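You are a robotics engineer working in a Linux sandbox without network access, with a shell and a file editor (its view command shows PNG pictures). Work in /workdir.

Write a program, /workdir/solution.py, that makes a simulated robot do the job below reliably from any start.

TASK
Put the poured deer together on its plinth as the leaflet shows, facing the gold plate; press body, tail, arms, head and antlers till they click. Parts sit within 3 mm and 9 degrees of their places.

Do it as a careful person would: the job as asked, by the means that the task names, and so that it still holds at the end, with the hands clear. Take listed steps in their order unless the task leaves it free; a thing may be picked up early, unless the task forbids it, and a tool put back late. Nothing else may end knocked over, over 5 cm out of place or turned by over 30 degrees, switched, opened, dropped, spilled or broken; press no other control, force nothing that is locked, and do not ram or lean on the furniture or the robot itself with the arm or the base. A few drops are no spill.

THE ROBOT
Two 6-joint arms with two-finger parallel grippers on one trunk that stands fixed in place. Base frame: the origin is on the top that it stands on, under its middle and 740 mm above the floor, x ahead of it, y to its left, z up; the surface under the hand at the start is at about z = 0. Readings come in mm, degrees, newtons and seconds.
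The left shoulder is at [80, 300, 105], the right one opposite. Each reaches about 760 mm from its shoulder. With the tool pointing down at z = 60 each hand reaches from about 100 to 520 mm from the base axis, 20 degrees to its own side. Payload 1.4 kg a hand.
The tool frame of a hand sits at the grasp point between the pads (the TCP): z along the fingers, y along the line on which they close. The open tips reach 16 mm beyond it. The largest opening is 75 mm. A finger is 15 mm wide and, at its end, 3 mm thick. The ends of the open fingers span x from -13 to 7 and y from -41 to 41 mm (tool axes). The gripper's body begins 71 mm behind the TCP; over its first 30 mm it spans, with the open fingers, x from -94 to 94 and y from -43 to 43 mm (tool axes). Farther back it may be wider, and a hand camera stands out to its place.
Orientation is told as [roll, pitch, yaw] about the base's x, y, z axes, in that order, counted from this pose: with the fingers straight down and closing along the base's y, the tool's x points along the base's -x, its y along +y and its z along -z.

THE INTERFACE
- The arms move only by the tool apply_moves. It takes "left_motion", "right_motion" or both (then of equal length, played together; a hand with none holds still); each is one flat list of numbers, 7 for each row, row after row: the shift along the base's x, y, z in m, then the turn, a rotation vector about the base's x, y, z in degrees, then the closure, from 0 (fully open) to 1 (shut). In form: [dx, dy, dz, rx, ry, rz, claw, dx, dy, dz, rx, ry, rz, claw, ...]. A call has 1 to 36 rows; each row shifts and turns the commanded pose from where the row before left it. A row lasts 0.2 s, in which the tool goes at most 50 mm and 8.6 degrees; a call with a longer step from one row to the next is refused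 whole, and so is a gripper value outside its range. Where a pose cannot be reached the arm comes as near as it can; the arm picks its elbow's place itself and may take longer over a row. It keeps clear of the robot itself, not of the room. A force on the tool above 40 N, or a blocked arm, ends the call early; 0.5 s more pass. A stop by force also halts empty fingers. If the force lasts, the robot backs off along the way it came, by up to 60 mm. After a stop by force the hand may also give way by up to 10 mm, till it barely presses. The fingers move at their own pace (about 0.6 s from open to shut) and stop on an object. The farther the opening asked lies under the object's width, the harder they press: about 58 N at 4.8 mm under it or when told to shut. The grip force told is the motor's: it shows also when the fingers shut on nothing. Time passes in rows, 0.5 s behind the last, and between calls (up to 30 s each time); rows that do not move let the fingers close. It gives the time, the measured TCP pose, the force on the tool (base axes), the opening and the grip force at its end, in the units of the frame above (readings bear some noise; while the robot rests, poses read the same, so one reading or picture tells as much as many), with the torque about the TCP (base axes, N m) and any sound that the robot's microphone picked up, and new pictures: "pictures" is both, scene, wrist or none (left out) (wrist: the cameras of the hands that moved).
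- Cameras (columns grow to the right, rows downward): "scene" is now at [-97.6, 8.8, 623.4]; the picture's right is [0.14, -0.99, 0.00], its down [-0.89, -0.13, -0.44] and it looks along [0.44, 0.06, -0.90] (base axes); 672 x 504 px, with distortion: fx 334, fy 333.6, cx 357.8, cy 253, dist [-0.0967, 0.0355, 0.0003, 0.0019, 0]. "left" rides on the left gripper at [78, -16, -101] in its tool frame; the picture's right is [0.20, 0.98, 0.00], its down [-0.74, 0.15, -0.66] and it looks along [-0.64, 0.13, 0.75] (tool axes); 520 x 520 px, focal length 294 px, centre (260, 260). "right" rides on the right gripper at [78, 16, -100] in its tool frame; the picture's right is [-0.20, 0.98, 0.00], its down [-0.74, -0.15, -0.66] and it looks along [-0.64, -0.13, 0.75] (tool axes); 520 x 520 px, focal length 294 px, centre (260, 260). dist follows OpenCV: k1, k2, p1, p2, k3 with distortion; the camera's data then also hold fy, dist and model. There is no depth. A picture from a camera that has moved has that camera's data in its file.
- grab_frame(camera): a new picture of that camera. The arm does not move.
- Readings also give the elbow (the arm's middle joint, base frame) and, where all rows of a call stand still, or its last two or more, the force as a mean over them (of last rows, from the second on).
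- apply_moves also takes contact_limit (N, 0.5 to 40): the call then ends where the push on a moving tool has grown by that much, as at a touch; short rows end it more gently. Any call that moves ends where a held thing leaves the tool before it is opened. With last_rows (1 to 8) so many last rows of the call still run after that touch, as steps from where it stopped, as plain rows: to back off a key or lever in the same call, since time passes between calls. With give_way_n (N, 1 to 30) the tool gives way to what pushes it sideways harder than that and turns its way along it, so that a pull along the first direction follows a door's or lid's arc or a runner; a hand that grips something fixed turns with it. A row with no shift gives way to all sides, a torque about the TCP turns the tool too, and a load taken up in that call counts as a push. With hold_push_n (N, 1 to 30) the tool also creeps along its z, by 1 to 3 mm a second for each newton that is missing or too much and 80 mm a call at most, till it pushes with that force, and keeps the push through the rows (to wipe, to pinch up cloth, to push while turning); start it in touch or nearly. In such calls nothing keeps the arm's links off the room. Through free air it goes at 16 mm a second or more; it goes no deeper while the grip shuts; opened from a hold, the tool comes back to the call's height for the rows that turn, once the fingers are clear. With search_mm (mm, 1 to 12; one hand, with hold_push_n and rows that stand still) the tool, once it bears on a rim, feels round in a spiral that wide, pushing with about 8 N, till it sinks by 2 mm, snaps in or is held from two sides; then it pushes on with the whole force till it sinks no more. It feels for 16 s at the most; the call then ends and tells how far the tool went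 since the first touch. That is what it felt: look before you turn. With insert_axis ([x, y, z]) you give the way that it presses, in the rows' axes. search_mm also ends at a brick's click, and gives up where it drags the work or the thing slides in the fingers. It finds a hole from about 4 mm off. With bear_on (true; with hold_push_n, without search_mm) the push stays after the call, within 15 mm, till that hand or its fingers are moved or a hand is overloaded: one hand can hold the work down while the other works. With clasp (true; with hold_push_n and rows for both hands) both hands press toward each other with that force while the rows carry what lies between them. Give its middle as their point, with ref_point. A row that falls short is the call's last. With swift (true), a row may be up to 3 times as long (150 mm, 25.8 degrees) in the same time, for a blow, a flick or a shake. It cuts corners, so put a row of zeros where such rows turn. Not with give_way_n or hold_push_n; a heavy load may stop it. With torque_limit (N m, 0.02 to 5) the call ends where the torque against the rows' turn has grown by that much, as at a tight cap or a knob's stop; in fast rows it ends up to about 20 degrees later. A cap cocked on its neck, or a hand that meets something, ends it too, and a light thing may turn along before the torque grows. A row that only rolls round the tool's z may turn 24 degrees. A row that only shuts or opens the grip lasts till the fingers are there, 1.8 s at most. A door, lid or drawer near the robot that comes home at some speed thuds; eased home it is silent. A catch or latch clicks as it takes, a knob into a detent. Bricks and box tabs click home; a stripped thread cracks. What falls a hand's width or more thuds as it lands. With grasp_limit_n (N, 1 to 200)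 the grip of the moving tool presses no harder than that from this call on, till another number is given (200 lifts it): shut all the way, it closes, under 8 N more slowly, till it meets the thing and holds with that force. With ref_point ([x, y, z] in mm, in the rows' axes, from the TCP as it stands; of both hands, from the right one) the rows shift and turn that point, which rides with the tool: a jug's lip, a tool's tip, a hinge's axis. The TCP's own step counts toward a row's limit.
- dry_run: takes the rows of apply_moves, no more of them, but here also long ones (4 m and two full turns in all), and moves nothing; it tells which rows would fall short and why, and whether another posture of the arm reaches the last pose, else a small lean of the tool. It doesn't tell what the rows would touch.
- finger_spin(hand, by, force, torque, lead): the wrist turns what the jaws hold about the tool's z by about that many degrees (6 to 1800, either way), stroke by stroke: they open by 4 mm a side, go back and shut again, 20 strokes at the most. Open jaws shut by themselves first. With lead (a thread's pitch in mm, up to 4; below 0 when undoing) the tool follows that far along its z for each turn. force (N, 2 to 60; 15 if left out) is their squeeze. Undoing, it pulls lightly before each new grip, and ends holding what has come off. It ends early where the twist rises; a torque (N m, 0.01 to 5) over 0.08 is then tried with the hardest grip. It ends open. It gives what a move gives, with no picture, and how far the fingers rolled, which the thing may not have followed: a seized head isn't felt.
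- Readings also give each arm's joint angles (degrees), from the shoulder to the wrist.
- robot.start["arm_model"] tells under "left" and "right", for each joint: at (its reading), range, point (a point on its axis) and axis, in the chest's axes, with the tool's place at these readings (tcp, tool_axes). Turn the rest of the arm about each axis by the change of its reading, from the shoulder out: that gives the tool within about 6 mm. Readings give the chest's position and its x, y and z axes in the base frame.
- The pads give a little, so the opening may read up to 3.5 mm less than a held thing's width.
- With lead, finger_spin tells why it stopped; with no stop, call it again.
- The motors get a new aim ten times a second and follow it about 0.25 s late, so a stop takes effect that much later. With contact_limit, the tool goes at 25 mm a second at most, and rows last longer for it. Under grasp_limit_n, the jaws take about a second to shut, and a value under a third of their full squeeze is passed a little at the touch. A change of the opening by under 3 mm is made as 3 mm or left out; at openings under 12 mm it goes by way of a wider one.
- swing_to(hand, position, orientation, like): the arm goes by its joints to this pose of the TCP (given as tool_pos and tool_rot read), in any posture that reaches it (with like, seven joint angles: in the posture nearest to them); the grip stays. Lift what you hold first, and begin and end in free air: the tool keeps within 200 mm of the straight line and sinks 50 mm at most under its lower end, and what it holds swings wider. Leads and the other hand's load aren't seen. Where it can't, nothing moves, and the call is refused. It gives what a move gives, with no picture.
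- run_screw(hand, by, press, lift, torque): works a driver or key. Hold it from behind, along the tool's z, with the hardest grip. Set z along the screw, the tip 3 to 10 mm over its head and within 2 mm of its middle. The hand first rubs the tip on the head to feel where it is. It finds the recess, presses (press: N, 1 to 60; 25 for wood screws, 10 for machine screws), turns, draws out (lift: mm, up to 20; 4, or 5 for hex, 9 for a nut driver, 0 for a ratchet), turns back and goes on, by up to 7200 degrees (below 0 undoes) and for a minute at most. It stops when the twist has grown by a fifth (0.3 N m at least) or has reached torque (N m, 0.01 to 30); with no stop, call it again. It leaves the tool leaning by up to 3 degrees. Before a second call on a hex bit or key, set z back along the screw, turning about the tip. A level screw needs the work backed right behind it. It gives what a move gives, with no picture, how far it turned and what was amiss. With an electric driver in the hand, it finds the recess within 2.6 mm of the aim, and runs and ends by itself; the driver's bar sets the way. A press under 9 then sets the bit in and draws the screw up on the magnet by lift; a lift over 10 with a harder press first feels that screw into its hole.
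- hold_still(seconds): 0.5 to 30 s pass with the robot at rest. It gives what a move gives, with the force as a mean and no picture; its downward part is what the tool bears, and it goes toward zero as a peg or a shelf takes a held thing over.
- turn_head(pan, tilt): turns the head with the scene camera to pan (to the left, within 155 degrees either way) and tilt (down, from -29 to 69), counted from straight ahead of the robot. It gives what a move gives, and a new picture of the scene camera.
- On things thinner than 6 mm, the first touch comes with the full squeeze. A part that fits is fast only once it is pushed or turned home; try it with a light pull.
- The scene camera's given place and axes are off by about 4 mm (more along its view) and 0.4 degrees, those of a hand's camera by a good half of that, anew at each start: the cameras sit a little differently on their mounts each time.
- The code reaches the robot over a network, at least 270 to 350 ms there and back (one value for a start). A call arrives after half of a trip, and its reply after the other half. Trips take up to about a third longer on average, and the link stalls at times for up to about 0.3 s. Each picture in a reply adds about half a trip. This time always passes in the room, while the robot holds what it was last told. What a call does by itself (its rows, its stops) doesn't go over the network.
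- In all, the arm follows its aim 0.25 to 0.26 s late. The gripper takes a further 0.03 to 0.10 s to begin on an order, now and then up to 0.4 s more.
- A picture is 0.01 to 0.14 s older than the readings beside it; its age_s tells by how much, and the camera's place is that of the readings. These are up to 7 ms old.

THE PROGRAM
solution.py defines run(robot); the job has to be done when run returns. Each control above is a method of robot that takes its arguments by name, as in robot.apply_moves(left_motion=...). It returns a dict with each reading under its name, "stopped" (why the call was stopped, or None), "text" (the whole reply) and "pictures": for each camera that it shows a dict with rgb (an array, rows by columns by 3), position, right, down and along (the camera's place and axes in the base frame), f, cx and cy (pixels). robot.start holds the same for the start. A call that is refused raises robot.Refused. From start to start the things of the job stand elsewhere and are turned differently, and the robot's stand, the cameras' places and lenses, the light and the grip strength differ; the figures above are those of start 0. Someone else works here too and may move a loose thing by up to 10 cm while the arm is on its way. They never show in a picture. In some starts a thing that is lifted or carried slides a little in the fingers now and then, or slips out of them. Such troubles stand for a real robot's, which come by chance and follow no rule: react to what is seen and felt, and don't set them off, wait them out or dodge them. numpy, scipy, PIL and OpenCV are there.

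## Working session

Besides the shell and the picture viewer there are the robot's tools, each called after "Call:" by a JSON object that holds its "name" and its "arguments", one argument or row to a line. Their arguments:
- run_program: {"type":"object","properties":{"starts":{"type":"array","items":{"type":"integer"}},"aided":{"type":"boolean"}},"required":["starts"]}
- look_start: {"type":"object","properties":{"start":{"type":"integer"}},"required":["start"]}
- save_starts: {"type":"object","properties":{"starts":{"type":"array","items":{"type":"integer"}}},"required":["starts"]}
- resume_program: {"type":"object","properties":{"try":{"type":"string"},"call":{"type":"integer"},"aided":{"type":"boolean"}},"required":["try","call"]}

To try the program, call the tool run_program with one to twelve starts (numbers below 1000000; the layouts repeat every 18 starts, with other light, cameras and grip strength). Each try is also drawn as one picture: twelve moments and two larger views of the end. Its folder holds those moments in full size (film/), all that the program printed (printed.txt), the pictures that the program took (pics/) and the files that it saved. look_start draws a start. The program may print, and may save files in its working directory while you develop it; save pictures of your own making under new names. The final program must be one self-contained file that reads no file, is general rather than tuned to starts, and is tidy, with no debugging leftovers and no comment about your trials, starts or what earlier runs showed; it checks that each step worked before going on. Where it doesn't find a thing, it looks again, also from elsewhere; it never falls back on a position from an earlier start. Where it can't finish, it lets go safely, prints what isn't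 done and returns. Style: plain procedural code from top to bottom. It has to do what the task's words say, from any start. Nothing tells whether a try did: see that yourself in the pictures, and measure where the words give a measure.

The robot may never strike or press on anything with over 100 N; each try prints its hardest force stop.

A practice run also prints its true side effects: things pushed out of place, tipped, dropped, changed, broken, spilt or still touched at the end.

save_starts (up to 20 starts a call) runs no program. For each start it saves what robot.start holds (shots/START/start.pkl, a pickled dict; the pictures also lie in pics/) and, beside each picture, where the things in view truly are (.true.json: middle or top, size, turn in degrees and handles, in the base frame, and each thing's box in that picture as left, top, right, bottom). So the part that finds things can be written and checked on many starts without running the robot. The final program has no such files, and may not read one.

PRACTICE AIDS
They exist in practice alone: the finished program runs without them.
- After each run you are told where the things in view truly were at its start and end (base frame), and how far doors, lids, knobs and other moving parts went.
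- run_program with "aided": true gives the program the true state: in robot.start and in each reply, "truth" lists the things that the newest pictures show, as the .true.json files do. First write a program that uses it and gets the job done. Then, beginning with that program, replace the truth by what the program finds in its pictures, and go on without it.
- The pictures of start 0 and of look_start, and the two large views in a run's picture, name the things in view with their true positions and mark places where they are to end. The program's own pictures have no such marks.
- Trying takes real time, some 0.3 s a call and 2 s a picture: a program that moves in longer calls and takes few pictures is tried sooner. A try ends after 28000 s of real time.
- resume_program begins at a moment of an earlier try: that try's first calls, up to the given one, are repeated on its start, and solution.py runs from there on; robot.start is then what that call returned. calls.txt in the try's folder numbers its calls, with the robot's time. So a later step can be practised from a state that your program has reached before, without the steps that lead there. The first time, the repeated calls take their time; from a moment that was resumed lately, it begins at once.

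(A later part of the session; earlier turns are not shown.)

```bash
cd /workdir && cat src/60_plans.py && cat src/15_kinematics.py
```

```text
# ---------------------------------------------------------------- choosing how to bring a part

BACK_OFF, FINGER_GAP, LIFT, FIRM_PUSH = 28, 3.5, 15, 32
SHOVE, SHOVING_WIDTH = 65, 5
ELBOW, AMPLE_BEND, LEAST_BEND = 2, 44, 30  # a nearly straight arm can't be steered finely
TOLLS = {None: 5.0, "rack": 8.0, "hand": 6.0}
GOOD_ENOUGH = (6.5, 12, 16, 20, 23)  # costs under which no wider search for a plan is worth while

impasses = {hand: [] for hand in HANDS}


def room_at(hand, q):
    """How far true joint angles are from the arm's limits, and from those at which it could not go on."""
    apart = [np.linalg.norm(q - impasse, axis=-1) / 2 for impasse in impasses[hand]]
    return np.minimum.reduce([joint_room(q - arm_error(hand)[ZEROS]), *apart])


def tightness(room, gap):
    """The cost of working with so many degrees to the joints' stops and so many mm to other things."""
    costs = np.maximum(12 - room, 0) ** 2 / 40 + 4 * np.maximum(3.5 - room, 0)
    costs = costs + np.maximum(4 - gap, 0) ** 2 / 5 + 12 * np.maximum(0.5 - gap, 0)
    return np.where((room > -1) & (gap > -0.8), costs, np.inf)


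def crowding(hand, q, width):
    """The cost of coming so near to the robot's own parts, the other arm being parked, that it may not go there."""
    gap = gaps_to_robot(hand, q, width, PARKED)
    return np.where(gap > -2, np.maximum(14 - gap, 0) ** 2 / 20, np.inf)


def lift_for(name):
    """How far a part has to be lifted to come free."""
    return MOUTH[kind_of(name)] + 6 if things[name]["on"] in things else LIFT


def grounded(name):
    """A part's pose; where it lies on the table, without the error in its height."""
    lowest = apply(pose_of(name), SHAPES[name]["corners"])[:, 2].min()
    return raised(pose_of(name), -lowest if lowest < 2.5 else 0)


def stance_costs(hand, name, poses, grasps, widths, lift, wanted=True):
    """What it costs to take or leave a part at each of the poses with each wanted grasp; inf where that can't be done."""
    costs = np.full((len(poses), len(grasps)), np.inf)
    T = np.array(poses)[:, None] @ grasps[None]
    lowest = T[..., 2, 3] + 15 * T[..., 2, 2] - np.abs(T[..., 2, 1]) * (widths / 2 + FINGER_GAP)
    k, g = np.nonzero((T[..., 2, 2] < 0.1) & (lowest > 1) & wanted)
    T = T[k, g]
    q = np.stack([joints_at(hand, S) for S in (T, raised(T, lift), backed(T, BACK_OFF / 2), backed(T, BACK_OFF))], 1)
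    room, gap, crowd, around = room_at(hand, q).min(1), np.full(len(T), 25.0), np.zeros(len(T)), poses_without(name)
    for station, finger_gap in ((0, FINGER_GAP), (1, 0), (2, FINGER_GAP), (3, FINGER_GAP), (0, 0)):
        left = np.flatnonzero(np.isfinite(tightness(room, gap) + crowd))
        for some in (left[i:i + 2000] for i in range(0, len(left), 2000)):
            stance = hand, q[some, station], widths[g[some]] + 2 * finger_gap
            gap[some] = np.minimum(gap[some], gaps_to_things(padded(arm_balls(*stance)), around, 8))
            crowd[some] = np.maximum(crowd[some], crowding(*stance))
    tilt, stretch = np.degrees(np.arccos(np.clip(-T[:, 2, 2], -1, 1))), np.maximum(AMPLE_BEND - q[:, 1, ELBOW], 0)
    costs[k, g] = tightness(room, gap) + crowd + (tilt / 45) ** 2 + stretch ** 2 / 20
    return costs


def pressing_costs(hand, name, grasps):
    """What speaks against pressing a part home with each grasp: an arm that can't bear it, or a pinch far from the peg."""
    q, point = joints_at(hand, pose_of(PLACES[name][0]) @ PLACES[name][1] @ grasps), np.linalg.inv(grasps)[:, :3, 3]
    bent = q + np.clip(0.8 * FIRM_PUSH * push_torques(hand, q, point) / JOINT_SPRINGS, -MOST_LAG, MOST_LAG)
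    hindered = crowding(hand, bent, 20) + np.maximum(3 - room_at(hand, bent), 0) / 2
    aside = np.linalg.norm((grasps @ (-1.5, 0, 9, 1))[:, :2], axis=1)
    return np.maximum(FIRM_PUSH - hardest_push(hand, q, point), 0) / 3 + np.minimum(hindered, 10) + np.maximum(aside - 12, 0)


def final_costs(hand, name, grasps, widths, early=True):
    """The poses on its host in which a part may be let go (early: before it clicks), and what each costs with each grasp."""
    (host, pose), kind = PLACES[name], kind_of(name)
    poses = [pose @ standing(0, 0, 0, yaw) for yaw in range(0, 360 if kind == "leg" else 1, 15)]
    if early and kind != "leg":
        poses.append(raised(pose, CATCH.get(kind, 2.5)))
    costs = stance_costs(hand, name, [pose_of(host) @ pose for pose in poses], grasps, widths, MOUTH[kind] + 6)
    if kind in CATCH:
        possible = np.flatnonzero(np.isfinite(costs[0]))
        costs[0, possible] += pressing_costs(hand, name, grasps[possible]) if len(possible) else 0
    if kind != "leg":
        costs[1:] += 2.5
    return poses, costs


def space_around(name, spots):
    """How far each of the spots [n, 3] is from the other things and from the arms' feet."""
    gaps = np.min([distance_to(thing, apply(inverse(pose), spots)) for thing, pose in poses_without(name).items()], axis=0)
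    return np.minimum(gaps, np.hypot(spots[:, 0] - 60, np.abs(spots[:, 1]) - 300) - 70)


def free_spots(name):
    """Clear spots on the table: one between the arms and one before each."""
    grid = np.array(list(product(range(150, 440, 15), range(-390, 400, 15), [20])), float)
    gaps = space_around(name, grid)
    needed = np.abs(SHAPES[name]["corners"][:, :2]).max() + 15
    spots = [np.argmax(np.minimum(gaps, needed + 50) - 0.25 * np.linalg.norm(grid[:, :2] - wish, axis=1))
             for wish in ((240, 0), (300, 200), (300, -200))]
    return [grid[i, :2] for i in dict.fromkeys(spots) if gaps[i] > needed]


def waiting_poses(name):
    """Where a part can be put down for a new grasp: pairs of a carrier and a pose on it."""
    ups = {"arm": RESTS["arm"], "antler": RESTS["antler"], "tail": []}.get(kind_of(name), [UP])
    if "lay" in things[name] and all(angle_between(things[name]["lay"], up) > 20 for up in ups):
        ups = [*ups, things[name]["lay"]]
    poses = [(None, standing(*spot, 0, yaw) @ rest_pose(name, up))
             for up in ups for spot in free_spots(name) for yaw in range(0, 360, min(20 * len(ups), 40))]
    if kind_of(name) in PEGGED:
        poses += [("rack", pose) for pose in free_posts(name)]
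    return poses


def passing_costs(giver, grasps, widths, giving, taking):
    """What it costs to pass a part from each of the grasps giving to each of the grasps taking, as far as the hands go."""
    costs = np.full((len(giving), len(taking)), np.inf)
    between = np.linalg.inv(grasps[giving])[:, None] @ grasps[taking][None]
    a, b = np.nonzero(between[..., 2, 2] < 0.5)
    shut = padded(hand_balls(other(giver), 0))
    spread = hand_balls(other(giver), 1) - hand_balls(other(giver), 0)
    gap = np.full(len(a), 25.0)
    for giver_back, taker_back in ((0, 0), (0, 14), (14, 0)):
        left = np.flatnonzero(gap > 1.5)
        for some in (left[i:i + 2000] for i in range(0, len(left), 2000)):
            T = raised(backed(between[a[some], b[some]], taker_back), giver_back)
            balls = shut + (widths[taking[b[some]], None, None] + 2 * FINGER_GAP * (giver_back == 0)) * spread
            gap[some] = np.minimum(gap[some], gaps_to_hand(carried(T, balls), widths[giving[a[some]]] + 2 * FINGER_GAP * (giver_back > 0)))
    costs[a, b] = np.where(gap > 1.5, tightness(90, gap - 1), np.inf)
    return costs


@cache
def meeting_candidates():
    chance, T = np.random.default_rng(0), np.tile(np.eye(4), (20000, 1, 1))
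    T[:, :3, :3] = Rotation.random(len(T), random_state=chance).as_matrix()
    T[:, :3, 3] = chance.uniform((170, -200, 70), (480, 200, 300), (len(T), 3))
    return T


def meeting_pose(name, giver, holds, widths):
    """A pose of the part at which both hands can work freely; holds and widths are the giver's, then the taker's."""
    poses, room = meeting_candidates(), np.full(len(meeting_candidates()), 25.0)
    pair = list(zip((giver, other(giver)), holds, widths))
    for (hand, grasp, _), back in product(pair, (0, 45)):
        room = np.minimum(room, room_at(hand, joints_at(hand, backed(poses @ grasp, back))))
        poses, room = poses[room > 6], room[room > 6]
    poses, room = poses[:600], room[:600]
    if not len(poses):
        return None
    gap, around = np.full(len(poses), 30.0), poses_without(name)
    for (hand, grasp, width), (partner, its_grasp, its_width) in (pair, pair[::-1]):
        for back in (0, 45):
            stance = hand, joints_at(hand, backed(poses @ grasp, back)), width + 2 * FINGER_GAP
            balls = padded(arm_balls(*stance))
            apart = gaps_to_arm(balls[:, -15:], partner, joints_at(partner, poses @ its_grasp), its_width)
            gap = np.minimum.reduce([gap, gaps_to_things(balls, around, 30), gaps_to_robot(*stance, PARKED) - 15, apart + 10])
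    over = np.min([np.linalg.norm(poses[:, :2, 3] - pose[:2, 3], axis=1) for pose in around.values()], axis=0)
    costs = np.where(gap > 12, -room / 8 - gap / 12 + poses[:, 2, 3] / 120 - np.minimum(over, 90) / 90, np.inf)
    return poses[costs.argmin()] if np.isfinite(costs.min()) else None


def cheapest(costs, count):
    order = np.argsort(costs)[:count]
    return order[np.isfinite(costs[order])]


def shunning_costs(hand, grasps, shunned):
    """Grasps that are like those of plans that failed cost more."""
    turns = [np.linalg.norm((grasps - plan["grasp"])[:, :3, :3], axis=(1, 2)) for plan in shunned if plan["hand"] == hand and "width" in plan]
    return sum(4.0 * np.exp(-(turned_by / 0.7) ** 2) for turned_by in turns)


def misfit(name, pose=None):
    """How far a part is from its place: mm aside, mm too high, and degrees."""
    pose = pose_of(name) if pose is None else pose
    step = difference(pose, pose_of(PLACES[name][0]) @ PLACES[name][1])
    angle = angle_between(pose[:3, 2], UP) if kind_of(name) == "leg" else np.linalg.norm(step[3:])
    return np.hypot(*step[:2]), step[2], angle


def sits_in_place(name):
    """Tells whether a part is so far in its place that it would stay there, at its catch if it has one."""
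    if PLACES[name][0] not in things:
        return False
    aside, high, angle = misfit(name)
    return aside < 3 and -3 < high < CATCH.get(kind_of(name), 2) + 2.6 and angle < 15


def plan_press(name, shunned):
    """The best hand and grasp for pressing home a part that stands in its place."""
    grasps, widths, dislike = grasps_of(name)
    costs = np.array([stance_costs(hand, name, [pose_of(name)], grasps, widths, -misfit(name)[1])[0] + dislike
                      + 2 * pressing_costs(hand, name, grasps) + shunning_costs(hand, grasps, shunned) for hand in HANDS])
    side, number = np.unravel_index(costs.argmin(), costs.shape)
    if np.isfinite(costs.min()):
        return {"hand": HANDS[side], "grasp": grasps[number], "width": widths[number], "cost": costs.min()}
    return None


@lru_cache(maxsize=2)
def passing_table(name, giver):
    """What passing a part costs, by the taker's grasp and the giver's, as far as worked out. The last grasp is the held one."""
    return np.full((len(grasps_of(name)[0]) + 1,) * 2, np.nan, np.float32)


def fill_passing_table(name, giver, grasps, widths, giving, taking):
    table = passing_table(name, giver)
    giving = giving[np.isnan(table[np.ix_(taking, giving)]).any(0)]
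    for some in (giving[i:i + 200] for i in range(0, len(giving), 200)):
        cells = np.ix_(taking, some)
        table[cells] = np.fmax(table[cells], passing_costs(giver, grasps, widths, some, taking).T)


def move_costs(ends, stays, tolls, passes, dislike):
    """For each hand, move and grasp: what it costs to bring the part home by way of that move.

    The moves are, in this order: to the ends of the way, to the stops on it, and into each grasp of the other hand.
    Also gives what the rest costs for a hand that takes a grasp.
    """
    costs = ends
    for _ in range(5):
        ahead = {hand: costs[hand].min(0) + dislike[hand] for hand in HANDS}
        after = np.min([(stays[hand] + ahead[hand]).min(1) for hand in HANDS], axis=0) + tolls
        passed = {hand: passes[hand] + (ahead[other(hand)][:, None] + TOLLS["hand"]).astype(np.float32) for hand in HANDS}
        costs = {hand: np.vstack([ends[hand], stays[hand] + after[:, None], np.fmin(passed[hand], np.inf)], dtype=np.float32) for hand in HANDS}
    return costs, {hand: costs[hand].min(0) + dislike[hand] for hand in HANDS}


def best_start(costs):
    """The hand and the number of the grasp that cost least."""
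    hand = min(HANDS, key=lambda hand: costs[hand].min())
    return hand, costs[hand].argmin()


def plan_carry(name, shunned):
    """The cheapest way to bring a part to its place. Gives its first carry: hand, grasp, and where the part goes next."""
    grasps, widths, dislike = grasps_of(name)
    holder, stops = things[name]["on"], waiting_poses(name)
    grasps, widths = np.concatenate([grasps, [inverse(things[name]["pose"])]]), np.r_[widths, things[name].get("width", 0)]
    dislike = {hand: np.r_[dislike, np.inf] + shunning_costs(hand, grasps, shunned) for hand in HANDS}
    start, ends, stays, passes = {}, {}, {}, {}
    for hand in HANDS:
        if holder in HANDS:
            start[hand] = np.r_[np.full(len(grasps) - 1, np.inf), 0 if hand == holder else np.inf]
        else:
            start[hand] = stance_costs(hand, name, [grounded(name)], grasps, widths, lift_for(name))[0] + dislike[hand]
        finals, ends[hand] = final_costs(hand, name, grasps, widths)
        ends[hand] += shunning_costs(hand, grasps, shunned)
        stays[hand], passes[hand] = np.full((len(stops), len(grasps)), np.inf), passing_table(name, hand)
        passes[hand][:, -1] = np.nan
    moves = [(PLACES[name][0], pose) for pose in finals] + stops
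    tolls, depth = np.array([TOLLS[on] for on, _ in stops]), 0

    for _ in range(40):
        costs, ahead = move_costs(ends, stays, tolls, passes, dislike)
        totals = {hand: start[hand] + costs[hand].min(0) for hand in HANDS}
        least = min(total.min() for total in totals.values())
        if depth < len(GOOD_ENOUGH) and least > GOOD_ENOUGH[depth]:
            for hand in HANDS:
                if depth < 2:
                    wanted = np.isfinite(start[hand]) | np.isfinite(ahead[hand]) | (depth > 0)
                    stays[hand] = stance_costs(hand, name, [pose_of(on) @ pose for on, pose in stops], grasps, widths, LIFT, wanted)
                if depth > 0:
                    takers = cheapest(ahead[other(hand)], 40 if depth < 3 else 300)
                    fill_passing_table(name, hand, grasps, widths, np.arange(len(grasps) - 1), takers)
                fill_passing_table(name, hand, grasps, widths, cheapest(start[hand], 80), cheapest(ahead[other(hand)], 400))
            depth += 1
            continue
        if not np.isfinite(least):
            break
        (hand, number), way = best_start(totals), []
        while len(way) < 6:
            move = costs[hand][:, number].argmin()
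            way.append({"hand": hand, "grasp": grasps[number], "width": widths[number], "cost": least})
            if move < len(moves):
                way[-1].update(to=moves[move][0], pose=moves[move][1])
                if move < len(finals):
                    return way[0]
                hand, number = best_start({each: stays[each][move - len(finals)] + ahead[each] for each in HANDS})
                continue
            pair = [number, move - len(moves)]
            meeting = meeting_pose(name, hand, grasps[pair], widths[pair])
            if meeting is None:
                alike = [np.linalg.norm((grasps - grasps[g])[:, :3, :3], axis=(1, 2)) < 0.35 for g in pair]
                passes[hand][np.ix_(alike[1], alike[0])] = np.inf
                break
            hand, number = other(hand), pair[1]
            way[-1].update(to=hand, pose=meeting, hold=grasps[number], span=widths[number])
    return None


def shoving_cost(name, pose, shift):
    """What speaks against pushing a part by a shift: things in its way, and a new place that is cramped or far off."""
    points, end = apply(pose, skin(name)[::12]), middle_of(name, pose) + shift
    gaps = [space_around(name, points + share * shift).min() for share in np.linspace(0, 1, 7)]
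    far = min(np.linalg.norm((end - arm_base(hand))[:2]) for hand in HANDS)
    return max(min(gaps[0], 4) - min(gaps), 0) + (max(70 - gaps[-1], 0) + max(far - 360, 0) + max(170 - end[0], 0)) / 6


def shoving_poses(name, pose, ahead, chance):
    """Poses of the tool in a part's frame, with the fingertips just behind it as it goes ahead, and what speaks against each."""
    middle, R = middle_of(name, pose), Rotation.random(12000, random_state=chance).as_matrix()
    back, aside, high = chance.uniform((0, -8, 0), (55, 8, 1), (len(R), 3)).T
    T = np.tile(np.eye(4), (len(R), 1, 1))
    T[:, :3, :3], T[:, :3, 3] = R, middle - back[:, None] * ahead + aside[:, None] * np.cross(UP, ahead) - R @ FINGERTIPS[:3]
    T[:, 2, 3] += 4 + high * (1.7 * middle[2] - 4) - middle[2]
    fit, fingers = np.flatnonzero(R[:, 2, 2] < -0.15), hand_balls("left", SHOVING_WIDTH + 2 * FINGER_GAP)[:ON_FINGERS]
    for S, least, most in ((T, 3, 8), (frame(16 * ahead) @ T, -99, -1.5), (backed(T, BACK_OFF / 2), 3, 99), (backed(T, BACK_OFF), 3, 99)):
        balls = carried(inverse(pose) @ S[fit], fingers)
        gaps = (distance_to(name, balls[..., :3].reshape(-1, 3)).reshape(-1, ON_FINGERS) - balls[..., 3]).min(1)
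        fit = fit[(least < gaps) & (gaps < most)]
    return inverse(pose) @ T[fit], (2 * np.abs(R[:, :, 1] @ ahead) + np.abs(aside) / 5 + 3 * np.abs(high - 0.35))[fit]


def plan_shove(name, shunned):
    """The best way to push a part that can't be taken hold of to a better place, or None."""
    pose, chance, best = grounded(name), np.random.default_rng(len(shunned)), {"cost": np.inf}
    for ahead in sorted(ring(0, 1, n=18), key=lambda ahead: shoving_cost(name, pose, SHOVE * ahead)):
        least = shoving_cost(name, pose, SHOVE * ahead) + sum(3 * max(plan["shift"] @ ahead / SHOVE, 0) for plan in shunned if "shift" in plan)
        if least > best["cost"]:
            continue
        grasps, dislike = shoving_poses(name, pose, ahead, chance)
        stations = [frame(share * SHOVE * ahead) @ pose for share in (0, 0.33, 0.67, 1)]
        for hand in HANDS if len(grasps) else ():
            costs = least + dislike + stance_costs(hand, name, stations, grasps, np.full(len(grasps), SHOVING_WIDTH), 5).max(0)
            if costs.min() < best["cost"]:
                best = {"hand": hand, "grasp": grasps[costs.argmin()], "shift": SHOVE * ahead, "cost": costs.min()}
    return best if "hand" in best else None


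def assembly_cost(plinth):
    """What it would cost to bring home the parts that are hard to reach, with the plinth at that pose."""
    as_they_are, cost = dict(things), 0
    things["plinth"] = {"on": None, "pose": plinth}
    for name, (host, pose) in PLACES.items():
        if kind_of(name) in CATCH:
            grasps, widths, dislike = grasps_of(name)
            cost += min(20, *((final_costs(hand, name, grasps, widths, early=False)[1] + dislike).min() for hand in HANDS))
        things[name] = {"on": host, "pose": pose}
    things.clear()
    things.update(as_they_are)
    return cost


def plan_plinth():
    """Where the arms can hardly build on the plinth as it stands: a carry that shifts and turns it a little. Else None."""
    grasps, widths, _ = grasps_of("plinth")
    start, around = pose_of("plinth"), poses_without("plinth")
    rim = np.c_[ring(8, 53), np.zeros(48)]
    least_gap = min(gaps_to_things(carried(start[None], rim + (0, 0, 22, 0)), around, 30)[0], 20)
    taking = {hand: stance_costs(hand, "plinth", [start], grasps, widths, LIFT)[0] for hand in HANDS}
    best, least = None, assembly_cost(start) - 6
    for angle, yaw in product(range(0, 360, 45), (-22, 0, 22)) if least > 8 else ():
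        pose = frame(about(2, angle) @ (38, 0, 0)) @ start @ standing(0, 0, 0, yaw)
        if gaps_to_things(carried(pose[None], rim + (0, 0, 22, 0)), around, 30)[0] < least_gap:
            continue
        costs = np.array([taking[hand] + stance_costs(hand, "plinth", [pose], grasps, widths, LIFT)[0] for hand in HANDS])
        cost = assembly_cost(pose) + costs.min() / 2 if np.isfinite(costs.min()) else np.inf
        if cost < least:
            side, number = np.unravel_index(costs.argmin(), costs.shape)
            best, least = {"hand": HANDS[side], "grasp": grasps[number], "width": widths[number], "to": None, "pose": pose}, cost
    return best
# ---------------------------------------------------------------- the robot's arms

HANDS = ("left", "right")
SIDE = {"left": 1, "right": -1}
FINGERS_DOWN = np.diag([-1.0, 1.0, -1.0])
SHOULDER_OUT, UPPER_ARM, FOREARM, FOREARM_BEND, WRIST_LINK = 20.1, 264.0, 252.0, 13.73, 73.6
WRIST_IN_TOOL = np.array([-44.0, 0.0, -166.5])
JOINT_LOW = np.array([-100.0, -70, 26, -88, 22, -118])
JOINT_HIGH = np.array([125.0, 100, 163, 88, 158, 118])
JOINT_SPRINGS = np.radians([80, 80, 80, 10, 10, 10])  # N m for each degree that a joint lags behind its command
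MOST_LAG = 15.5
PARKED = np.array([-20.0, -25, 85, 30, 115, -30])


def other(hand):
    return "right" if hand == "left" else "left"


def arm_base(hand):
    return np.array([60.0, 300.0 * SIDE[hand], 105.0])


def about(axis, degrees):
    """Rotation matrices about x, y or z (0, 1, 2), for one angle or an array of them."""
    c, s = np.cos(np.radians(degrees)), np.sin(np.radians(degrees))
    R = np.zeros(np.shape(degrees) + (3, 3))
    i, j = (axis + 1) % 3, (axis + 2) % 3
    R[..., axis, axis], R[..., i, i], R[..., j, j], R[..., j, i], R[..., i, j] = 1, c, c, s, -s
    return R


def tool_axes(azimuth, tilt):
    """Fingers tilted from straight down toward the azimuth, with the camera on the side away from it."""
    return about(2, azimuth) @ about(1, -tilt) @ FINGERS_DOWN


def arm_points(hand, q):
    """Shoulder, elbow, end of the forearm and wrist, and the tool's pose, at the joint angles q[..., 6]."""
    q1, q2, q3, q4, q5, q6 = np.moveaxis(q, -1, 0)
    plane = about(2, -SIDE[hand] * q1)
    link = plane @ about(1, q2 + q3 + q4 - 180)
    shoulder = arm_base(hand) + SHOULDER_OUT * plane[..., 0]
    elbow = shoulder + UPPER_ARM * (plane @ about(1, q2))[..., 2]
    forearm_end = elbow + FOREARM * (plane @ about(1, q2 + q3 - FOREARM_BEND))[..., 2]
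    wrist = forearm_end - WRIST_LINK * link[..., 2]
    T = np.zeros(np.shape(q1) + (4, 4))
    T[..., :3, :3] = link @ about(0, SIDE[hand] * (q5 - 90)) @ about(2, SIDE[hand] * q6) @ FINGERS_DOWN
    T[..., :3, 3] = wrist - T[..., :3, :3] @ WRIST_IN_TOOL
    T[..., 3, 3] = 1
    return np.stack([shoulder, elbow, forearm_end, wrist], -2), T


def tool_at(hand, q):
    return arm_points(hand, q)[1]


def joints_for(hand, T):
    """The joint angles for the tool poses T[..., 4, 4]; poses out of reach get an elbow angle out of range."""
    wrist = T[..., :3, 3] + T[..., :3, :3] @ WRIST_IN_TOOL - arm_base(hand)
    swing = np.degrees(np.arctan2(wrist[..., 1], wrist[..., 0]))
    M = about(2, -swing) @ T[..., :3, :3] @ FINGERS_DOWN
    pitch = np.arctan2(M[..., 0, 2], M[..., 2, 2])
    sideways = -np.degrees(np.arcsin(np.clip(M[..., 1, 2], -1, 1)))
    roll = np.degrees(np.arctan2(M[..., 1, 0], M[..., 1, 1]))
    out = np.hypot(wrist[..., 0], wrist[..., 1]) - SHOULDER_OUT + WRIST_LINK * np.sin(pitch)
    high = wrist[..., 2] + WRIST_LINK * np.cos(pitch)
    cosine = (out ** 2 + high ** 2 - UPPER_ARM ** 2 - FOREARM ** 2) / (2 * UPPER_ARM * FOREARM)
    bend = np.arccos(np.clip(cosine, -1, 1))
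    q2 = np.degrees(np.arctan2(out, high) - np.arctan2(FOREARM * np.sin(bend), UPPER_ARM + FOREARM * np.cos(bend)))
    q3 = np.degrees(bend) + FOREARM_BEND - 100 * np.maximum(cosine - 1, 0)
    side = SIDE[hand]
    return np.stack([-side * swing, q2, q3, np.degrees(pitch) + 180 - q2 - q3, 90 + side * sideways, side * roll], -1)


def joint_room(q):
    """How far an arm is from its stops, a straight elbow, a wrist over the shoulder, and folding the hand onto the upper arm."""
    points, T = arm_points("left", q)
    shoulder, elbow, _, wrist = np.moveaxis(points, -2, 0)
    upper, camera = elbow - shoulder, T[..., :3, :] @ (83, -17, -109, 1) - shoulder
    along = np.clip((camera * upper).sum(-1, keepdims=True) / UPPER_ARM ** 2, 0, 1)
    fold = q[..., 2] + q[..., 3] + 0.7 * np.maximum(q[..., 2] - 145, 0) + 0.25 * np.maximum(np.abs(q[..., 4] - 90) - 35, 0)
    folded = np.minimum(204 - fold, (np.linalg.norm(camera - along * upper, axis=-1) - 63) / 2)
    out = ((wrist - shoulder) * (shoulder - arm_base("left"))).sum(-1) / SHOULDER_OUT
    return np.minimum.reduce([np.minimum(q - JOINT_LOW, JOINT_HIGH - q).min(-1), (q[..., 2] - 22) / 2, (out - 10) / 3, folded])


def gravity_load(hand, q):
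    """Roughly the torques (N m) that the arm's own weight puts on joints 2 to 5."""
    (shoulder, elbow, forearm_end, wrist), T = arm_points(hand, q)
    masses = ((1.4, (shoulder + elbow) / 2), (1.0, (elbow + forearm_end) / 2), (0.8, wrist), (0.7, wrist + 90 * T[:3, 2]))
    across = about(2, -SIDE[hand] * q[0])[:, 1]
    axes = (across, across, across, SIDE[hand] * np.cross(across, unit(forearm_end - wrist)))
    return np.array([sum(0.0098 * m * np.cross(UP, at - joint) @ axes[i] for m, at in masses[i:])
                     for i, joint in enumerate((shoulder, elbow, forearm_end, wrist))])


def push_torques(hand, q, point):
    """The joints' torques (N m) for each newton with which the tool presses straight down at a point of its frame."""
    rows = np.stack([tool_at(hand, q + step)[..., 2, :] for step in np.vstack([np.zeros(6), 0.01 * np.eye(6)])])
    heights = (rows[..., :3] * point).sum(-1) + rows[..., 3]
    return np.moveaxis(heights[0] - heights[1:], 0, -1) / np.radians(0.01) / 1000


def hardest_push(hand, q, point):
    """The force (N) at which a joint lags too far behind its command, or that command meets its stop."""
    lag = push_torques(hand, q, point) / JOINT_SPRINGS
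    allowed = np.minimum(np.where(lag > 0, JOINT_HIGH - q, q - JOINT_LOW), MOST_LAG)
    return (allowed / (np.abs(lag) + 1e-6)).min(-1)
```

```bash
cd /workdir && cat src/90_job.py && cat src/75_looking.py
```

```text
# ---------------------------------------------------------------- the job

HEAD_TILT = 54  # shows the whole table and the whole leaflet
SLID_MM = 10  # fingers that have closed by this much more hold a part by a tip only
MOST_TURN = 9  # degrees that a part may be off its place
MOST_SURVEYS, MOST_STEPS, MOST_TROUBLES = 3, 70, 26


def is_home(name):
    if things[name]["on"] != PLACES[name][0]:
        return False
    aside, high, angle = misfit(name)
    return has_clicked(name) if kind_of(name) in CATCH else aside < 2 and high < 2 and angle < 5


def awaits_press(name):
    return things[name]["on"] == PLACES[name][0] and kind_of(name) in CATCH and sits_in_place(name)


def free_hands(robot):
    """Take both hands out of whatever they are close to."""
    for hand in HANDS:
        drive(robot, hand, [REST] * 3)
    for hand in HANDS:
        name = held_by(hand)
        if name in PLACES and (has_clicked(name) or sits_in_place(name)):
            host, place = PLACES[name]
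            place_thing(name, host, place if has_clicked(name) else inverse(pose_of(host)) @ pose_of(name), LET_GO_DOUBT)
            let_go(robot, hand, things[name]["width"])
        elif not name and gaps_to_things(padded(balls_now(hand)[None]), poses_without())[0] < 4:
            back_away(robot, hand)
    for hand in filter(held_by, HANDS):
        q = joints_at(hand, np.array([raised(pose_of(hand), height) for height in range(0, 64, 4)]))
        clear = (free_gaps(hand, q, hands[hand]["width"]) > 6) | (room_at(hand, q) < 2)
        if not clear[0]:
            glide(robot, hand, raised(pose_of(hand), 4 * np.argmax(np.r_[clear, True])), 4)


def recover(robot, name):
    """After a step has gone wrong: free the hands, and make sure of where the part and its place are."""
    free_hands(robot)
    if has_clicked(name):
        place_thing(name, *PLACES[name], SEATED_DOUBT)
        return
    if things[name]["on"] in HANDS and hands[things[name]["on"]]["width"] < things[name]["width"] - SLID_MM:
        lay_down(robot, things[name]["on"])
    park(robot, *HANDS)
    for hand in HANDS:
        if not held_by(hand):
            set_opening(robot, hand, OPENING)
    check_table(robot, name if has_fallen(name) else None)
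    for thing in dict.fromkeys(("plinth", bottom_of(name))):
        if thing in ("plinth", "rack") and things[thing]["on"] is None and not confirm(robot, thing):
            seek_with_load(robot, thing)
    if things[name]["on"] in HANDS:
        add_doubt(name, HELD_DOUBT)
        if name in look(robot, things[name]["on"]):
            return
        lay_down(robot, things[name]["on"])
    fell_from = things[name].pop("fell_from", None)
    if fell_from is not None and name in PLACES and misfit(name, fell_from)[0] < 5:
        place_thing(name, PLACES[name][0], raised(PLACES[name][1], CATCH.get(kind_of(name), 0)), LET_GO_DOUBT)
    elif fell_from is not None:
        place_thing(name, None, fell_from, FALLEN_DOUBT)
    if things[name]["on"] is None and has_fallen(name) or not confirm(robot, name):
        things[name]["fallen"] = has_fallen(name) or things[name]["on"] is not None or "lay" in things[name]
        seek(robot, name)


def carry_on(robot, name, plan):
    """Do the first stretch of a plan."""
    holder = things[name]["on"]
    if plan is None and holder in HANDS:
        park(robot, other(holder))
        lay_down(robot, holder)
        seek(robot, name)
    elif plan is None:
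        raise Trouble(f"there is no way to take hold of the {name}")
    elif "shift" in plan:
        shove(robot, name, plan)
        raise Trouble(f"the {name} had to be pushed to where it can be taken hold of")
    elif "to" not in plan:
        press_home(robot, name, plan)
    elif holder not in HANDS:
        pick(robot, name, plan)
    elif plan["to"] in HANDS:
        hand_over(robot, name, plan)
    else:
        put(robot, name, plan)


def bring(robot, name):
    """Bring a part home, step by step, planning anew from what is seen after each."""
    shunned, troubles, in_a_row = [], 0, 0
    if kind_of(name) in CATCH:
        things[name]["clicks before"] = belief["clicks"]
    for step in range(MOST_STEPS):
        plan = None
        try:
            if in_a_row:
                recover(robot, name)
            elif step == 0:
                check_table(robot)
            if is_home(name):
                place_thing(name, PLACES[name][0], PLACES[name][1] if kind_of(name) != "collar" else things[name]["pose"], SEATED_DOUBT)
                return
            plan = plan_press(name, shunned) if awaits_press(name) else plan_carry(name, shunned)
            if things[name]["on"] is None and (plan is None or in_a_row % 4 == 3):
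                plan = plan_shove(name, shunned) or plan
            carry_on(robot, name, plan)
            in_a_row = 0
        except Trouble as trouble:
            print(f"{name}: {trouble}")
            shunned, troubles, in_a_row = shunned + [plan] * (plan is not None), troubles + (1 if plan else 3), in_a_row + 1
            if troubles >= MOST_TROUBLES:
                break
    raise Trouble(f"the {name} could not be brought home")


def attempt(step, *arguments):
    """Do a step; where it goes wrong, say so. Tells whether it worked."""
    try:
        step(*arguments)
    except Trouble as trouble:
        print(f"{step.__name__}: {trouble}")
        return False
    return True


def shift_plinth(robot):
    """Move the plinth a little where the arms could hardly build on it as it stands."""
    plan = plan_plinth()
    if plan and not (attempt(pick, robot, "plinth", plan) and attempt(put, robot, "plinth", plan)):
        recover(robot, "plinth")
        if things["plinth"]["on"] in HANDS:
            put(robot, "plinth", plan)


def withdraw(robot):
    """Put down what the hands still hold and take them out of the way."""
    attempt(free_hands, robot)
    for hand in filter(held_by, HANDS):
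        attempt(park, robot, other(hand))
        attempt(lay_down, robot, hand)
    attempt(park, robot, *HANDS)


def run(robot):
    start_belief(robot.start)
    take_in({hand: make_view(robot.start["pictures"][hand]) for hand in HANDS}, HANDS)
    robot.turn_head(pan=0, tilt=HEAD_TILT)
    left = list(PLACES)
    if any(attempt(survey, robot) for _ in range(MOST_SURVEYS)) and attempt(shift_plinth, robot):
        while left and attempt(bring, robot, left[0]):
            left.pop(0)
    if "collar" not in left and misfit("collar")[2] > MOST_TURN:
        left.insert(0, "collar")
    withdraw(robot)
    print(f"Not done: {', '.join(left)}." if left else "The deer is put together.")
# ---------------------------------------------------------------- looking

ON_TABLE = ("rack", "plinth", "body", "head", "first leg", "second leg", "collar", "orange arm", "green arm")
IN_RACK = ("gold antler", "blue antler", "tail")
SIGHT, SEEN_WELL, SEEN_CLEARLY, LEAST_MERIT = 330, 0.6, 0.9, 0.33
HELD_DOUBT = np.array([1, 0.4, 1, 2, 3, 2])
POST_DOUBT = np.array([0.5, 0.5, 0.3, 3, 3, 3])
SLID_DOUBT = np.array([4, 0.5, 4, 3, 7, 3])
MOVED_DOUBT = np.array([3, 3, 0, 0, 0, 3])
FALLEN_DOUBT = np.array([2.5, 2.5, 2.5, 6, 6, 6])
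SWEEP = ((430, 120), (560, 380), (300, 380), (110, 470), (190, 320), (110, 110),
         (110, -110), (190, -320), (110, -470), (300, -380), (560, -380), (430, -120))

backdrop = {}


@cache
def view_candidates(aside):
    """Turns of a camera, each with a downward ray that passes above the fingers in its picture, and a distance factor."""
    chance, count = np.random.default_rng(0), 60000
    R = Rotation.random(count, random_state=chance).as_matrix()
    spots = np.c_[chance.uniform((-0.55, -0.3), (0.55, 0), (count, 2)) * aside + (0, -0.33), np.ones(count)]
    rays = np.einsum("nij,nj->ni", R, spots / np.linalg.norm(spots, axis=1, keepdims=True))
    down = rays[:, 2] < -0.2
    return R[down], rays[down], chance.uniform(1, 1.8, down.sum())


def viewing_joints(hand, point, distance, dislike, subjects=(), partner_at=()):
    """Joint angles at which a hand's camera has a free view of the point, from a direction that is little disliked."""
    R, rays, far = view_candidates(len(partner_at) > 0)
    cameras = np.tile(np.eye(4), (len(rays), 1, 1))
    cameras[:, :3, :3], cameras[:, :3, 3] = R, point - rays * distance * far[:, None]
    tools = cameras @ inverse(hands[hand]["mount"])
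    q = joints_at(hand, tools)
    room, partner = room_at(hand, q), other(hand)
    costs = dislike(rays) + 2.5 * far + np.abs(q - joints_now(hand)).max(1) / 200 - np.minimum(room, 20) / 40
    if not any(map(has_fallen, subjects)):
        costs += np.maximum(ABOVE_ALL - (tools @ FINGERTIPS)[:, 2], 0) / 25
    order = cheapest(np.where(room > 6, costs, np.inf), 2400)
    for some in (order[i:i + 200] for i in range(0, len(order), 200)):
        some = some[free_gaps(hand, q[some], hands[hand]["width"]) > 14]
        if not len(some):
            continue
        balls = padded(arm_balls(hand, q[some], hands[hand]["width"]))
        sight = point - rays[some, None] * np.arange(24, 130, 5)[:, None]
        sight = np.concatenate([sight, np.full(sight.shape[:2] + (1,), 3.0)], -1)
        gaps = gaps_to_things(sight, poses_without(*subjects))
        gaps = np.minimum(gaps, gaps_to_arm(sight, partner, joints_now(partner)[None], hands[partner]["width"]))
        for angles in partner_at:
            for part, margin in ((balls[:, :ON_FINGERS], 26), (balls[:, ON_FINGERS:], 34)):
                gaps = np.minimum(gaps, gaps_to_arm(part, partner, angles[None], hands[partner]["width"] + 2 * FINGER_GAP) - margin)
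        if (gaps > 0).any():
            return q[some[np.argmax(gaps > 0)]]
    return None


def from_above(elevation):
    return lambda rays: ((np.degrees(np.arcsin(-rays[:, 2])) - elevation) / 20) ** 2


def hand_views(robot, *cameras):
    """Pictures of the hands' cameras, taken at rest."""
    reply = play(robot, **{hand + "_motion": row(hand, REST) for hand in cameras}, pictures="wrist")
    arms = {hand: {key: hands[hand][key] for key in ("read", "width")} for hand in HANDS}
    return {hand: {**make_view(reply["pictures"][hand]), "pose": pose_of((hand, "camera")), "hand": hand, "arms": arms} for hand in cameras}


def scene_view(robot):
    """A picture of the head's camera. It tells which pixels have changed, where the backdrop showed the bare table."""
    view = make_view(robot.grab_frame(camera="scene")["pictures"]["scene"])
    view["changed"] = 1
    if backdrop:
        change = np.abs(cv2.GaussianBlur(np.log((view["rgb"] + 0.1) / (backdrop["rgb"] + 0.1)), (0, 0), 1)).max(2)
        view["changed"] = np.maximum(cv2.dilate(np.clip(change / 0.04 - 1, 0, 1), np.ones((3, 3), np.uint8)), 1 - backdrop["open"])
    return view


def table_doubt(name, pose, spread):
    upright = pose[2, 2] > 0.99 and kind_of(name) not in PEGGED
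    return (spread, spread, 0.05, 0.05, 0.05, 6) if upright else (spread, spread, 1.5, 5, 5, 8)


def note_sighting(name, pose, spread=10):
    """Put a thing where it was sighted. The rack does not turn round, and parts on the plinth may hide how that is turned."""
    if name == "rack" and name in things and pose[:3, 0] @ pose_of(name)[:3, 0] < 0:
        pose = pose @ standing(0, 0, 0, 180)
    if name == "plinth" and len(stack_on(name)) > 1:
        pose = frame(pose[:3, 3], pose_of(name)[:3, :3])
    place_thing(name, None, pose, table_doubt(name, pose, spread))


def find_in(view, name, spread=10):
    """Put a thing on the table where the picture's colours best speak for it. Tells whether they do anywhere."""
    for merit, pose in sightings(view, name)[:1]:
        if merit > LEAST_MERIT:
            note_sighting(name, pose, spread)
            return True
    return False


def study(views, names=None):
    """Update the belief from hand pictures.

    Tells for each thing which of its outline points were met. A hidden thing has none, and a missing thing is left out.
    """
    eyes = [view["pose"][:3, 3] for view in views.values()]
    near = [name for name, pose in poses_without("leaflet").items() if np.linalg.norm(eyes - pose[:3, 3], axis=1).min() < SIGHT]
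    names = names or near + [hand for hand in views if not held_by(hand)]
    showing = {name for hand, view in views.items() for name, line in seen_outlines(hand, view, names).items() if len(line["pixel"]) > 22}
    met, seen = take_in(views, names), {name: np.zeros(0) for name in names if name not in showing}
    for (_, name), hits in met.items():
        seen[name] = np.r_[seen.get(name, []), hits]
    return seen


def study_rivals(views, name, earlier):
    """Study pictures with a thing as just sighted, and in the poses that it is easily mistaken in; keep what fits best."""
    before, poses, trials = copy_of_belief(), [pose_of(name)], []
    if name in ("body", "head"):
        poses.append(poses[0] @ standing(0, 0, 0, 180))
    if len(stack_on(name)) > 1:
        poses += [earlier, *(poses[0] @ standing(0, 0, 0, yaw) for yaw in (-20, 20))]
    for pose in poses:
        return_to(before)
        things[name]["pose"] = pose
        seen = study(views)
        trials.append((merit_of(seen, name), seen, copy_of_belief()))
    _, seen, after = max(trials, key=lambda trial: trial[0])
    return_to(after)
    return seen


def share_of(seen, name):
    return np.mean(seen[name]) if len(seen.get(name, ())) else 0


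def merit_of(seen, name):
    """How many more points than have to be are met on the outlines of a thing and of what it bears."""
    return sum(np.sum(seen.get(thing, 0) - SEEN_WELL) for thing in stack_on(name))


def slid_pose(views, name, seen):
    """A pose between the pads that fits the pictures clearly better than the one that a held part is believed to have, or None."""
    before, pad = copy_of_belief(), frame(PAD_SPOTS[0])
    best, to_beat, share = None, 1.12 * max(merit_of(seen, name), 0) + 2 * (name in seen), share_of(seen, name)
    for angle in (0,) if name == "tail" else (0, -16, 16, -32, 32, -48, 48):
        if share > SEEN_CLEARLY:
            break
        place_thing(name, things[name]["on"], pad @ frame(R=about(1, angle)) @ inverse(pad) @ things[name]["pose"], SLID_DOUBT)
        seen = study(views, [name])
        if merit_of(seen, name) > to_beat:
            best, to_beat, share = things[name]["pose"], merit_of(seen, name), share_of(seen, name)
        return_to(before)
    return best


def study_with_loads(views):
    """Study pictures, allowing for held parts that have slid in the fingers."""
    loads = [held_by(hand) for hand in views if held_by(hand)]
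    for name in loads:
        add_doubt(name, 0.2 * HELD_DOUBT)
    before = copy_of_belief()
    seen = study(views)
    for name in loads:
        pose = slid_pose(views, name, seen)
        if pose is not None:
            return_to(before)
            place_thing(name, things[name]["on"], pose, SLID_DOUBT / 2)
            seen = study(views)
    return seen


def look(robot, *cameras):
    """Take pictures with the hands' cameras and study them."""
    return study_with_loads(hand_views(robot, *cameras))


def expect(seen, *names):
    """Make sure that things are seen, or are hidden while what carries them is not missing."""
    for name in filter(None, names):
        if name not in seen:
            raise Trouble(f"the {name} is not where it should be")
        if not len(seen[name]) and things[name]["on"] in things:
            expect(seen, things[name]["on"])


def nearer_hand(point):
    return "left" if point[1] > 0 else "right"


def view_of(robot, point, distance, dislike, subjects=()):
    """A picture of the point from a free hand's camera, or None where neither gets a free view."""
    for hand in (nearer_hand(point), other(nearer_hand(point))):
        if held_by(hand):
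            continue
        if not held_by(other(hand)):
            park(robot, other(hand))
        q = viewing_joints(hand, point, distance, dislike, subjects)
        if q is not None and route(hand, q) is not None:
            travel(robot, hand, q)
            return hand_views(robot, hand)[hand]
    return None


def close_views(robot, name, elevations):
    """Pictures of where a thing is believed to be at the time, each from another side and from about its elevation."""
    rays = []
    for elevation in elevations:
        def dislike(options):
            return from_above(elevation)(options) + sum(4 * np.maximum(options @ ray - 0.6, 0) for ray in rays)

        point = middle_of(name, pose_of(name))
        view = view_of(robot, point, {"rack": 270, "plinth": 200}.get(name, 165), dislike, stack_on(bottom_of(name)))
        if view is None:
            return
        rays.append(unit(point - view["pose"][:3, 3]))
        yield view


def confirm(robot, name):
    """Tells whether a thing is about where it is believed to be."""
    for view in close_views(robot, name, (35, 35)):
        add_doubt(bottom_of(name), MOVED_DOUBT)
        if merit_of(study({view["hand"]: view}), name) > 0:
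            return True
    return False


def inspect_on_table(robot, name):
    """Look closely at where a thing is believed to be, until two views agree on how it lies. Tells whether they do."""
    for count, view in enumerate(close_views(robot, name, (55,) * 4)):
        before = pose_of(name)
        if not find_in(view, name):
            if count > 0:
                break
        elif merit_of(study_rivals({view["hand"]: view}, name, before), name) > 0 and lie_alike(name, before, pose_of(name)):
            return True
    return False


def inspect_in_rack(robot, name):
    """Look from several sides until one post, and one way round in it, clearly fits a part best. Tells whether one does."""
    posts = free_posts(name)
    totals = np.zeros(len(posts))
    for count, view in enumerate(close_views(robot, name, (50, 45, 35, 55))):
        views = {view["hand"]: view}
        study(views, [thing for thing in stack_on("rack") if thing != name] + [view["hand"]])
        before = copy_of_belief()
        for number, post in enumerate(posts):
            place_thing(name, "rack", post, POST_DOUBT)
            totals[number] += max(share_of(study(views, [name]), name) - 0.5, 0)
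            return_to(before)
        if totals.max() > 0:
            place_thing(name, "rack", posts[totals.argmax()], POST_DOUBT)
            study(views, [name])
        if count > 0 and totals.max() > 0.55 and totals.max() - np.sort(totals)[-2] > 0.3:
            return True
    return False


def inspect(robot, name):
    return inspect_in_rack(robot, name) if things[name]["on"] == "rack" else inspect_on_table(robot, name)


def study_again(before, views, name, pose):
    """Return to an earlier belief, put a part at pose, and study pictures taken since.

    Gives the share of the part's outline that is met in each, and the part's pose before each camera.
    """
    return_to(before)
    place_thing(name, None, pose, FALLEN_DOUBT)
    shares, poses = [], []
    for view in views:
        for hand in HANDS:
            hands[hand].update(view["arms"][hand])
        shares.append(share_of(study({view["hand"]: view}), name) or 0.35)
        poses.append(inverse(pose_of((view["hand"], "camera"))) @ pose_of(name))
    return np.array(shares), poses


def sockets_for(name):
    """Pairs of a carrier and a pose on it in which a part could stick: its own place, and the rack's free posts."""
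    own = [(PLACES[name][0], raised(PLACES[name][1], CATCH.get(kind_of(name), 0)))] if name in PLACES else []
    return own + [("rack", post) for post in (free_posts(name) if kind_of(name) in PEGGED else ())]


def settle_on_pose(before, views, name):
    """Put a fallen part as it fits the pictures best. Gives how well it fits, and its lead over other ways of lying."""
    guesses, trials = sightings_in_space(views, name, middle_of(name, pose_of(name))), []
    middle = middle_of(name, guesses[0][1])
    guesses += [(1.12, pose_of(on) @ pose) for on, pose in sockets_for(name) if np.linalg.norm(middle_of(name, pose_of(on) @ pose) - middle) < 12]
    for merit, pose in guesses:
        shares, poses = study_again(before, views, name, pose)
        buried = max(-apply(pose_of(name), SHAPES[name]["corners"])[:, 2].min() - 3, 0)
        trials.append((merit + shares.mean() - buried / 30, pose_of(name), shares, poses, copy_of_belief()))
    score, pose, shares, poses, after = max(trials, key=lambda trial: trial[0])
    return_to(after)
    lead = score - max([0] + [trial[0] for trial in trials if not lie_alike(name, pose, trial[1])])
    if name == "collar":
        vote = sum(map(bore_vote, views, poses))
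        things[name]["pose"], lead = pose @ (COLLAR_OVER if vote > 0 else np.eye(4)), min(lead, abs(vote) / 8)
    return np.sort(shares)[1:].mean(), lead


def inspect_fallen(robot, name, clue):
    """Look from several sides at where a part may have fallen, until one pose alone fits the pictures. Tells whether one does.

    The clue is the picture that suggests the place, if there is one.
    """
    before, views, fit, middle = copy_of_belief(), [], 0, middle_of(name, pose_of(name))
    points = resting_points(name, middle)
    score = -np.linalg.norm(points - middle, axis=1) / 500
    if clue:
        score += colour_shares({**clue, "evidence": evidence_for(clue, name)}, name, points, 10)

    def move_to_likeliest():
        near = (score > score.max() - 0.1) & (np.linalg.norm(points - points[score.argmax()], axis=1) < 25)
        things[name]["pose"][:3, 3] += points[near].mean(0) - middle_of(name, pose_of(name))

    move_to_likeliest()
    for view in close_views(robot, name, (55, 45, 30, 50, 25, 40, 25, 50)):
        view["evidence"] = evidence_for(view, name)
        view["shares"] = colour_shares(view, name, points, 2)
        views.append(view)
        score += view["shares"]
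        if not fit:
            move_to_likeliest()
        showing = [view for view in views if view["shares"][score.argmax()] > 0.3]
        if len(views) > 2 * len(showing) + 1:
            return False
        if len(showing) > 2 and showing[-1] is view:
            fit, lead = settle_on_pose(before, showing, name)
            if fit < 0.45 or fit > 0.9 - 0.05 * len(showing) and (lead > 0.08 or len(showing) > 5):
                break
    if fit > 0.62:
        lodge(name)
    return fit > 0.62


def lodge(name):
    """Note it if a part has fallen into its place or into a post of the rack; else note how it lies."""
    pose = pose_of(name)
    for on, socket in sockets_for(name):
        if np.linalg.norm(difference(pose, pose_of(on) @ socket) * (1, 1, 1, 0.3, 0.3, 0.3)) < 6 if on == "rack" else sits_in_place(name):
            place_thing(name, on, inverse(pose_of(on)) @ pose, HELD_DOUBT)
            things[name]["fallen"] = False
            return
    if apply(pose, SHAPES[name]["corners"])[:, 2].min() < 3:
        things[name]["lay"] = pose[2, :3]


def clues(robot, name):
    """Poses on the table near which a loose thing may be, the likeliest first, each with the picture that suggests it."""
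    last = pose_of(name) if has_fallen(name) else None
    park(robot, *[hand for hand in HANDS if not held_by(hand)])
    view = scene_view(robot)
    yield from [(pose, view) for merit, pose in sightings(view, name)[:3] if merit > (0 if has_fallen(name) else LEAST_MERIT / 3)]
    if has_fallen(name):
        yield last, None
    elif name in PLACES and backdrop or name in IN_RACK:
        return
    for x, y in SWEEP:
        close = view_of(robot, np.array([x, y, 0.0]), 200, from_above(60), [name])
        for view in (close, scene_view(robot)) if close else ():
            yield from [(pose, view) for merit, pose in sightings(view, name)[:2] if merit > LEAST_MERIT]


def seek(robot, name):
    """Find a loose thing: where it was last seen, then with the head's camera, then with the hands' all over the table."""
    last, tried = deepcopy(things.get(name, {})), []
    if name in things and not has_fallen(name):
        if inspect(robot, name):
            return
        if things[name]["on"] == "rack" and not confirm(robot, "rack"):
            seek(robot, "rack")
            if inspect(robot, name):
                return
    for pose, view in clues(robot, name):
        if all(np.linalg.norm(pose[:3, 3] - earlier) > 30 for earlier in tried):
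            tried.append(pose[:3, 3].copy())
            note_sighting(name, pose)
            if inspect_fallen(robot, name, view) if has_fallen(name) else inspect(robot, name):
                return
    place_thing(name, last.get("on"), last.get("pose", standing(*SWEEP[0])), FALLEN_DOUBT)
    if name not in PLACES or has_fallen(name):
        raise Trouble(f"the {name} is nowhere to be seen")
    mark_fallen(name)
    seek(robot, name)


def seek_with_load(robot, name):
    seek(robot, name)
    for part in [part for part in things if name == "rack" == things[part]["on"]]:
        seek(robot, part)


def seems_moved(view, name):
    """Tells whether a picture shows the bare table where a thing should be, or the thing clearly better a little way off."""
    evidence, pose = evidence_for(view, name), pose_of(name)
    gain, area, _ = colour_fit(view, evidence, name, pose, 7)
    near = [seen for merit, seen in (sightings(view, name) if gain < 0.25 * area else ())
            if merit > LEAST_MERIT and 20 < np.linalg.norm((seen - pose)[:3, 3]) < 130]
    return -np.inf < gain < max([0] + [colour_fit(view, evidence, name, seen, 1)[0] for seen in near]) - 0.15 * area


def check_table(robot, lost=None):
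    """Find anew the loose things, but for a lost one, that the head's camera does not see in their places."""
    view = scene_view(robot)
    for name in [name for name in ON_TABLE if things[name]["on"] is None and name != lost and seems_moved(view, name)]:
        find_in(view, name)
        seek_with_load(robot, name)


def link_arms(robot):
    """Let both hands' cameras see one thing at the same time, which tells how the arms stand to each other."""
    for name in ("plinth", "head", "body"):
        seek(robot, name)
        for hand in HANDS:
            def dislike(rays):
                return from_above(45)(rays) + 3 * SIDE[hand] * rays[:, 1]

            q = viewing_joints(hand, middle_of(name, pose_of(name)), 220, dislike, [name])
            if q is not None and route(hand, q) is not None:
                travel(robot, hand, q)
        views, before = hand_views(robot, *HANDS), copy_of_belief()
        if find_in(views["left"], name, 15) and len(take_in(views, [name])) == 2:
            return
        return_to(before)


def sight_all(view):
    """Put the things where a picture of the head's camera shows them."""
    things.clear()
    place_thing("leaflet", None, sighting_of_leaflet(view), np.zeros(6))
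    for name in ON_TABLE:
        find_in(view, name)
    for name in IN_RACK if "rack" in things else ():
        place_thing(name, "rack", likeliest_post(view, name), POST_DOUBT)


def survey(robot):
    """Find all the things, first from afar and then from close by."""
    backdrop.clear()
    sight_all(scene_view(robot))
    at_first = poses_without()
    park(robot, *HANDS)
    sight_all(scene_view(robot))
    for name, (seen, pose) in product(ON_TABLE, at_first.items()):
        unclaimed = all(np.linalg.norm((pose - taken)[:3, 3]) > 30 for taken in poses_without("leaflet").values())
        if name not in things and unclaimed and colour_of(seen) == colour_of(name):
            note_sighting(name, pose)
    link_arms(robot)
    for name in sorted(ON_TABLE, key=lambda name: pose_of(name)[1, 3] if name in things else np.inf):
        seek(robot, name)
    park(robot, *HANDS)
    view = scene_view(robot)
    for name in IN_RACK:
        things.pop(name, None)
    for name in IN_RACK:
        place_thing(name, "rack", likeliest_post(view, name), POST_DOUBT)
    for name in IN_RACK:
        seek(robot, name)
    park(robot, *HANDS)
    view = scene_view(robot)
    backdrop.update(rgb=view["rgb"], open=cv2.erode(open_pixels(view, pieces_without("leaflet")), np.ones((9, 9), np.uint8)))
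```

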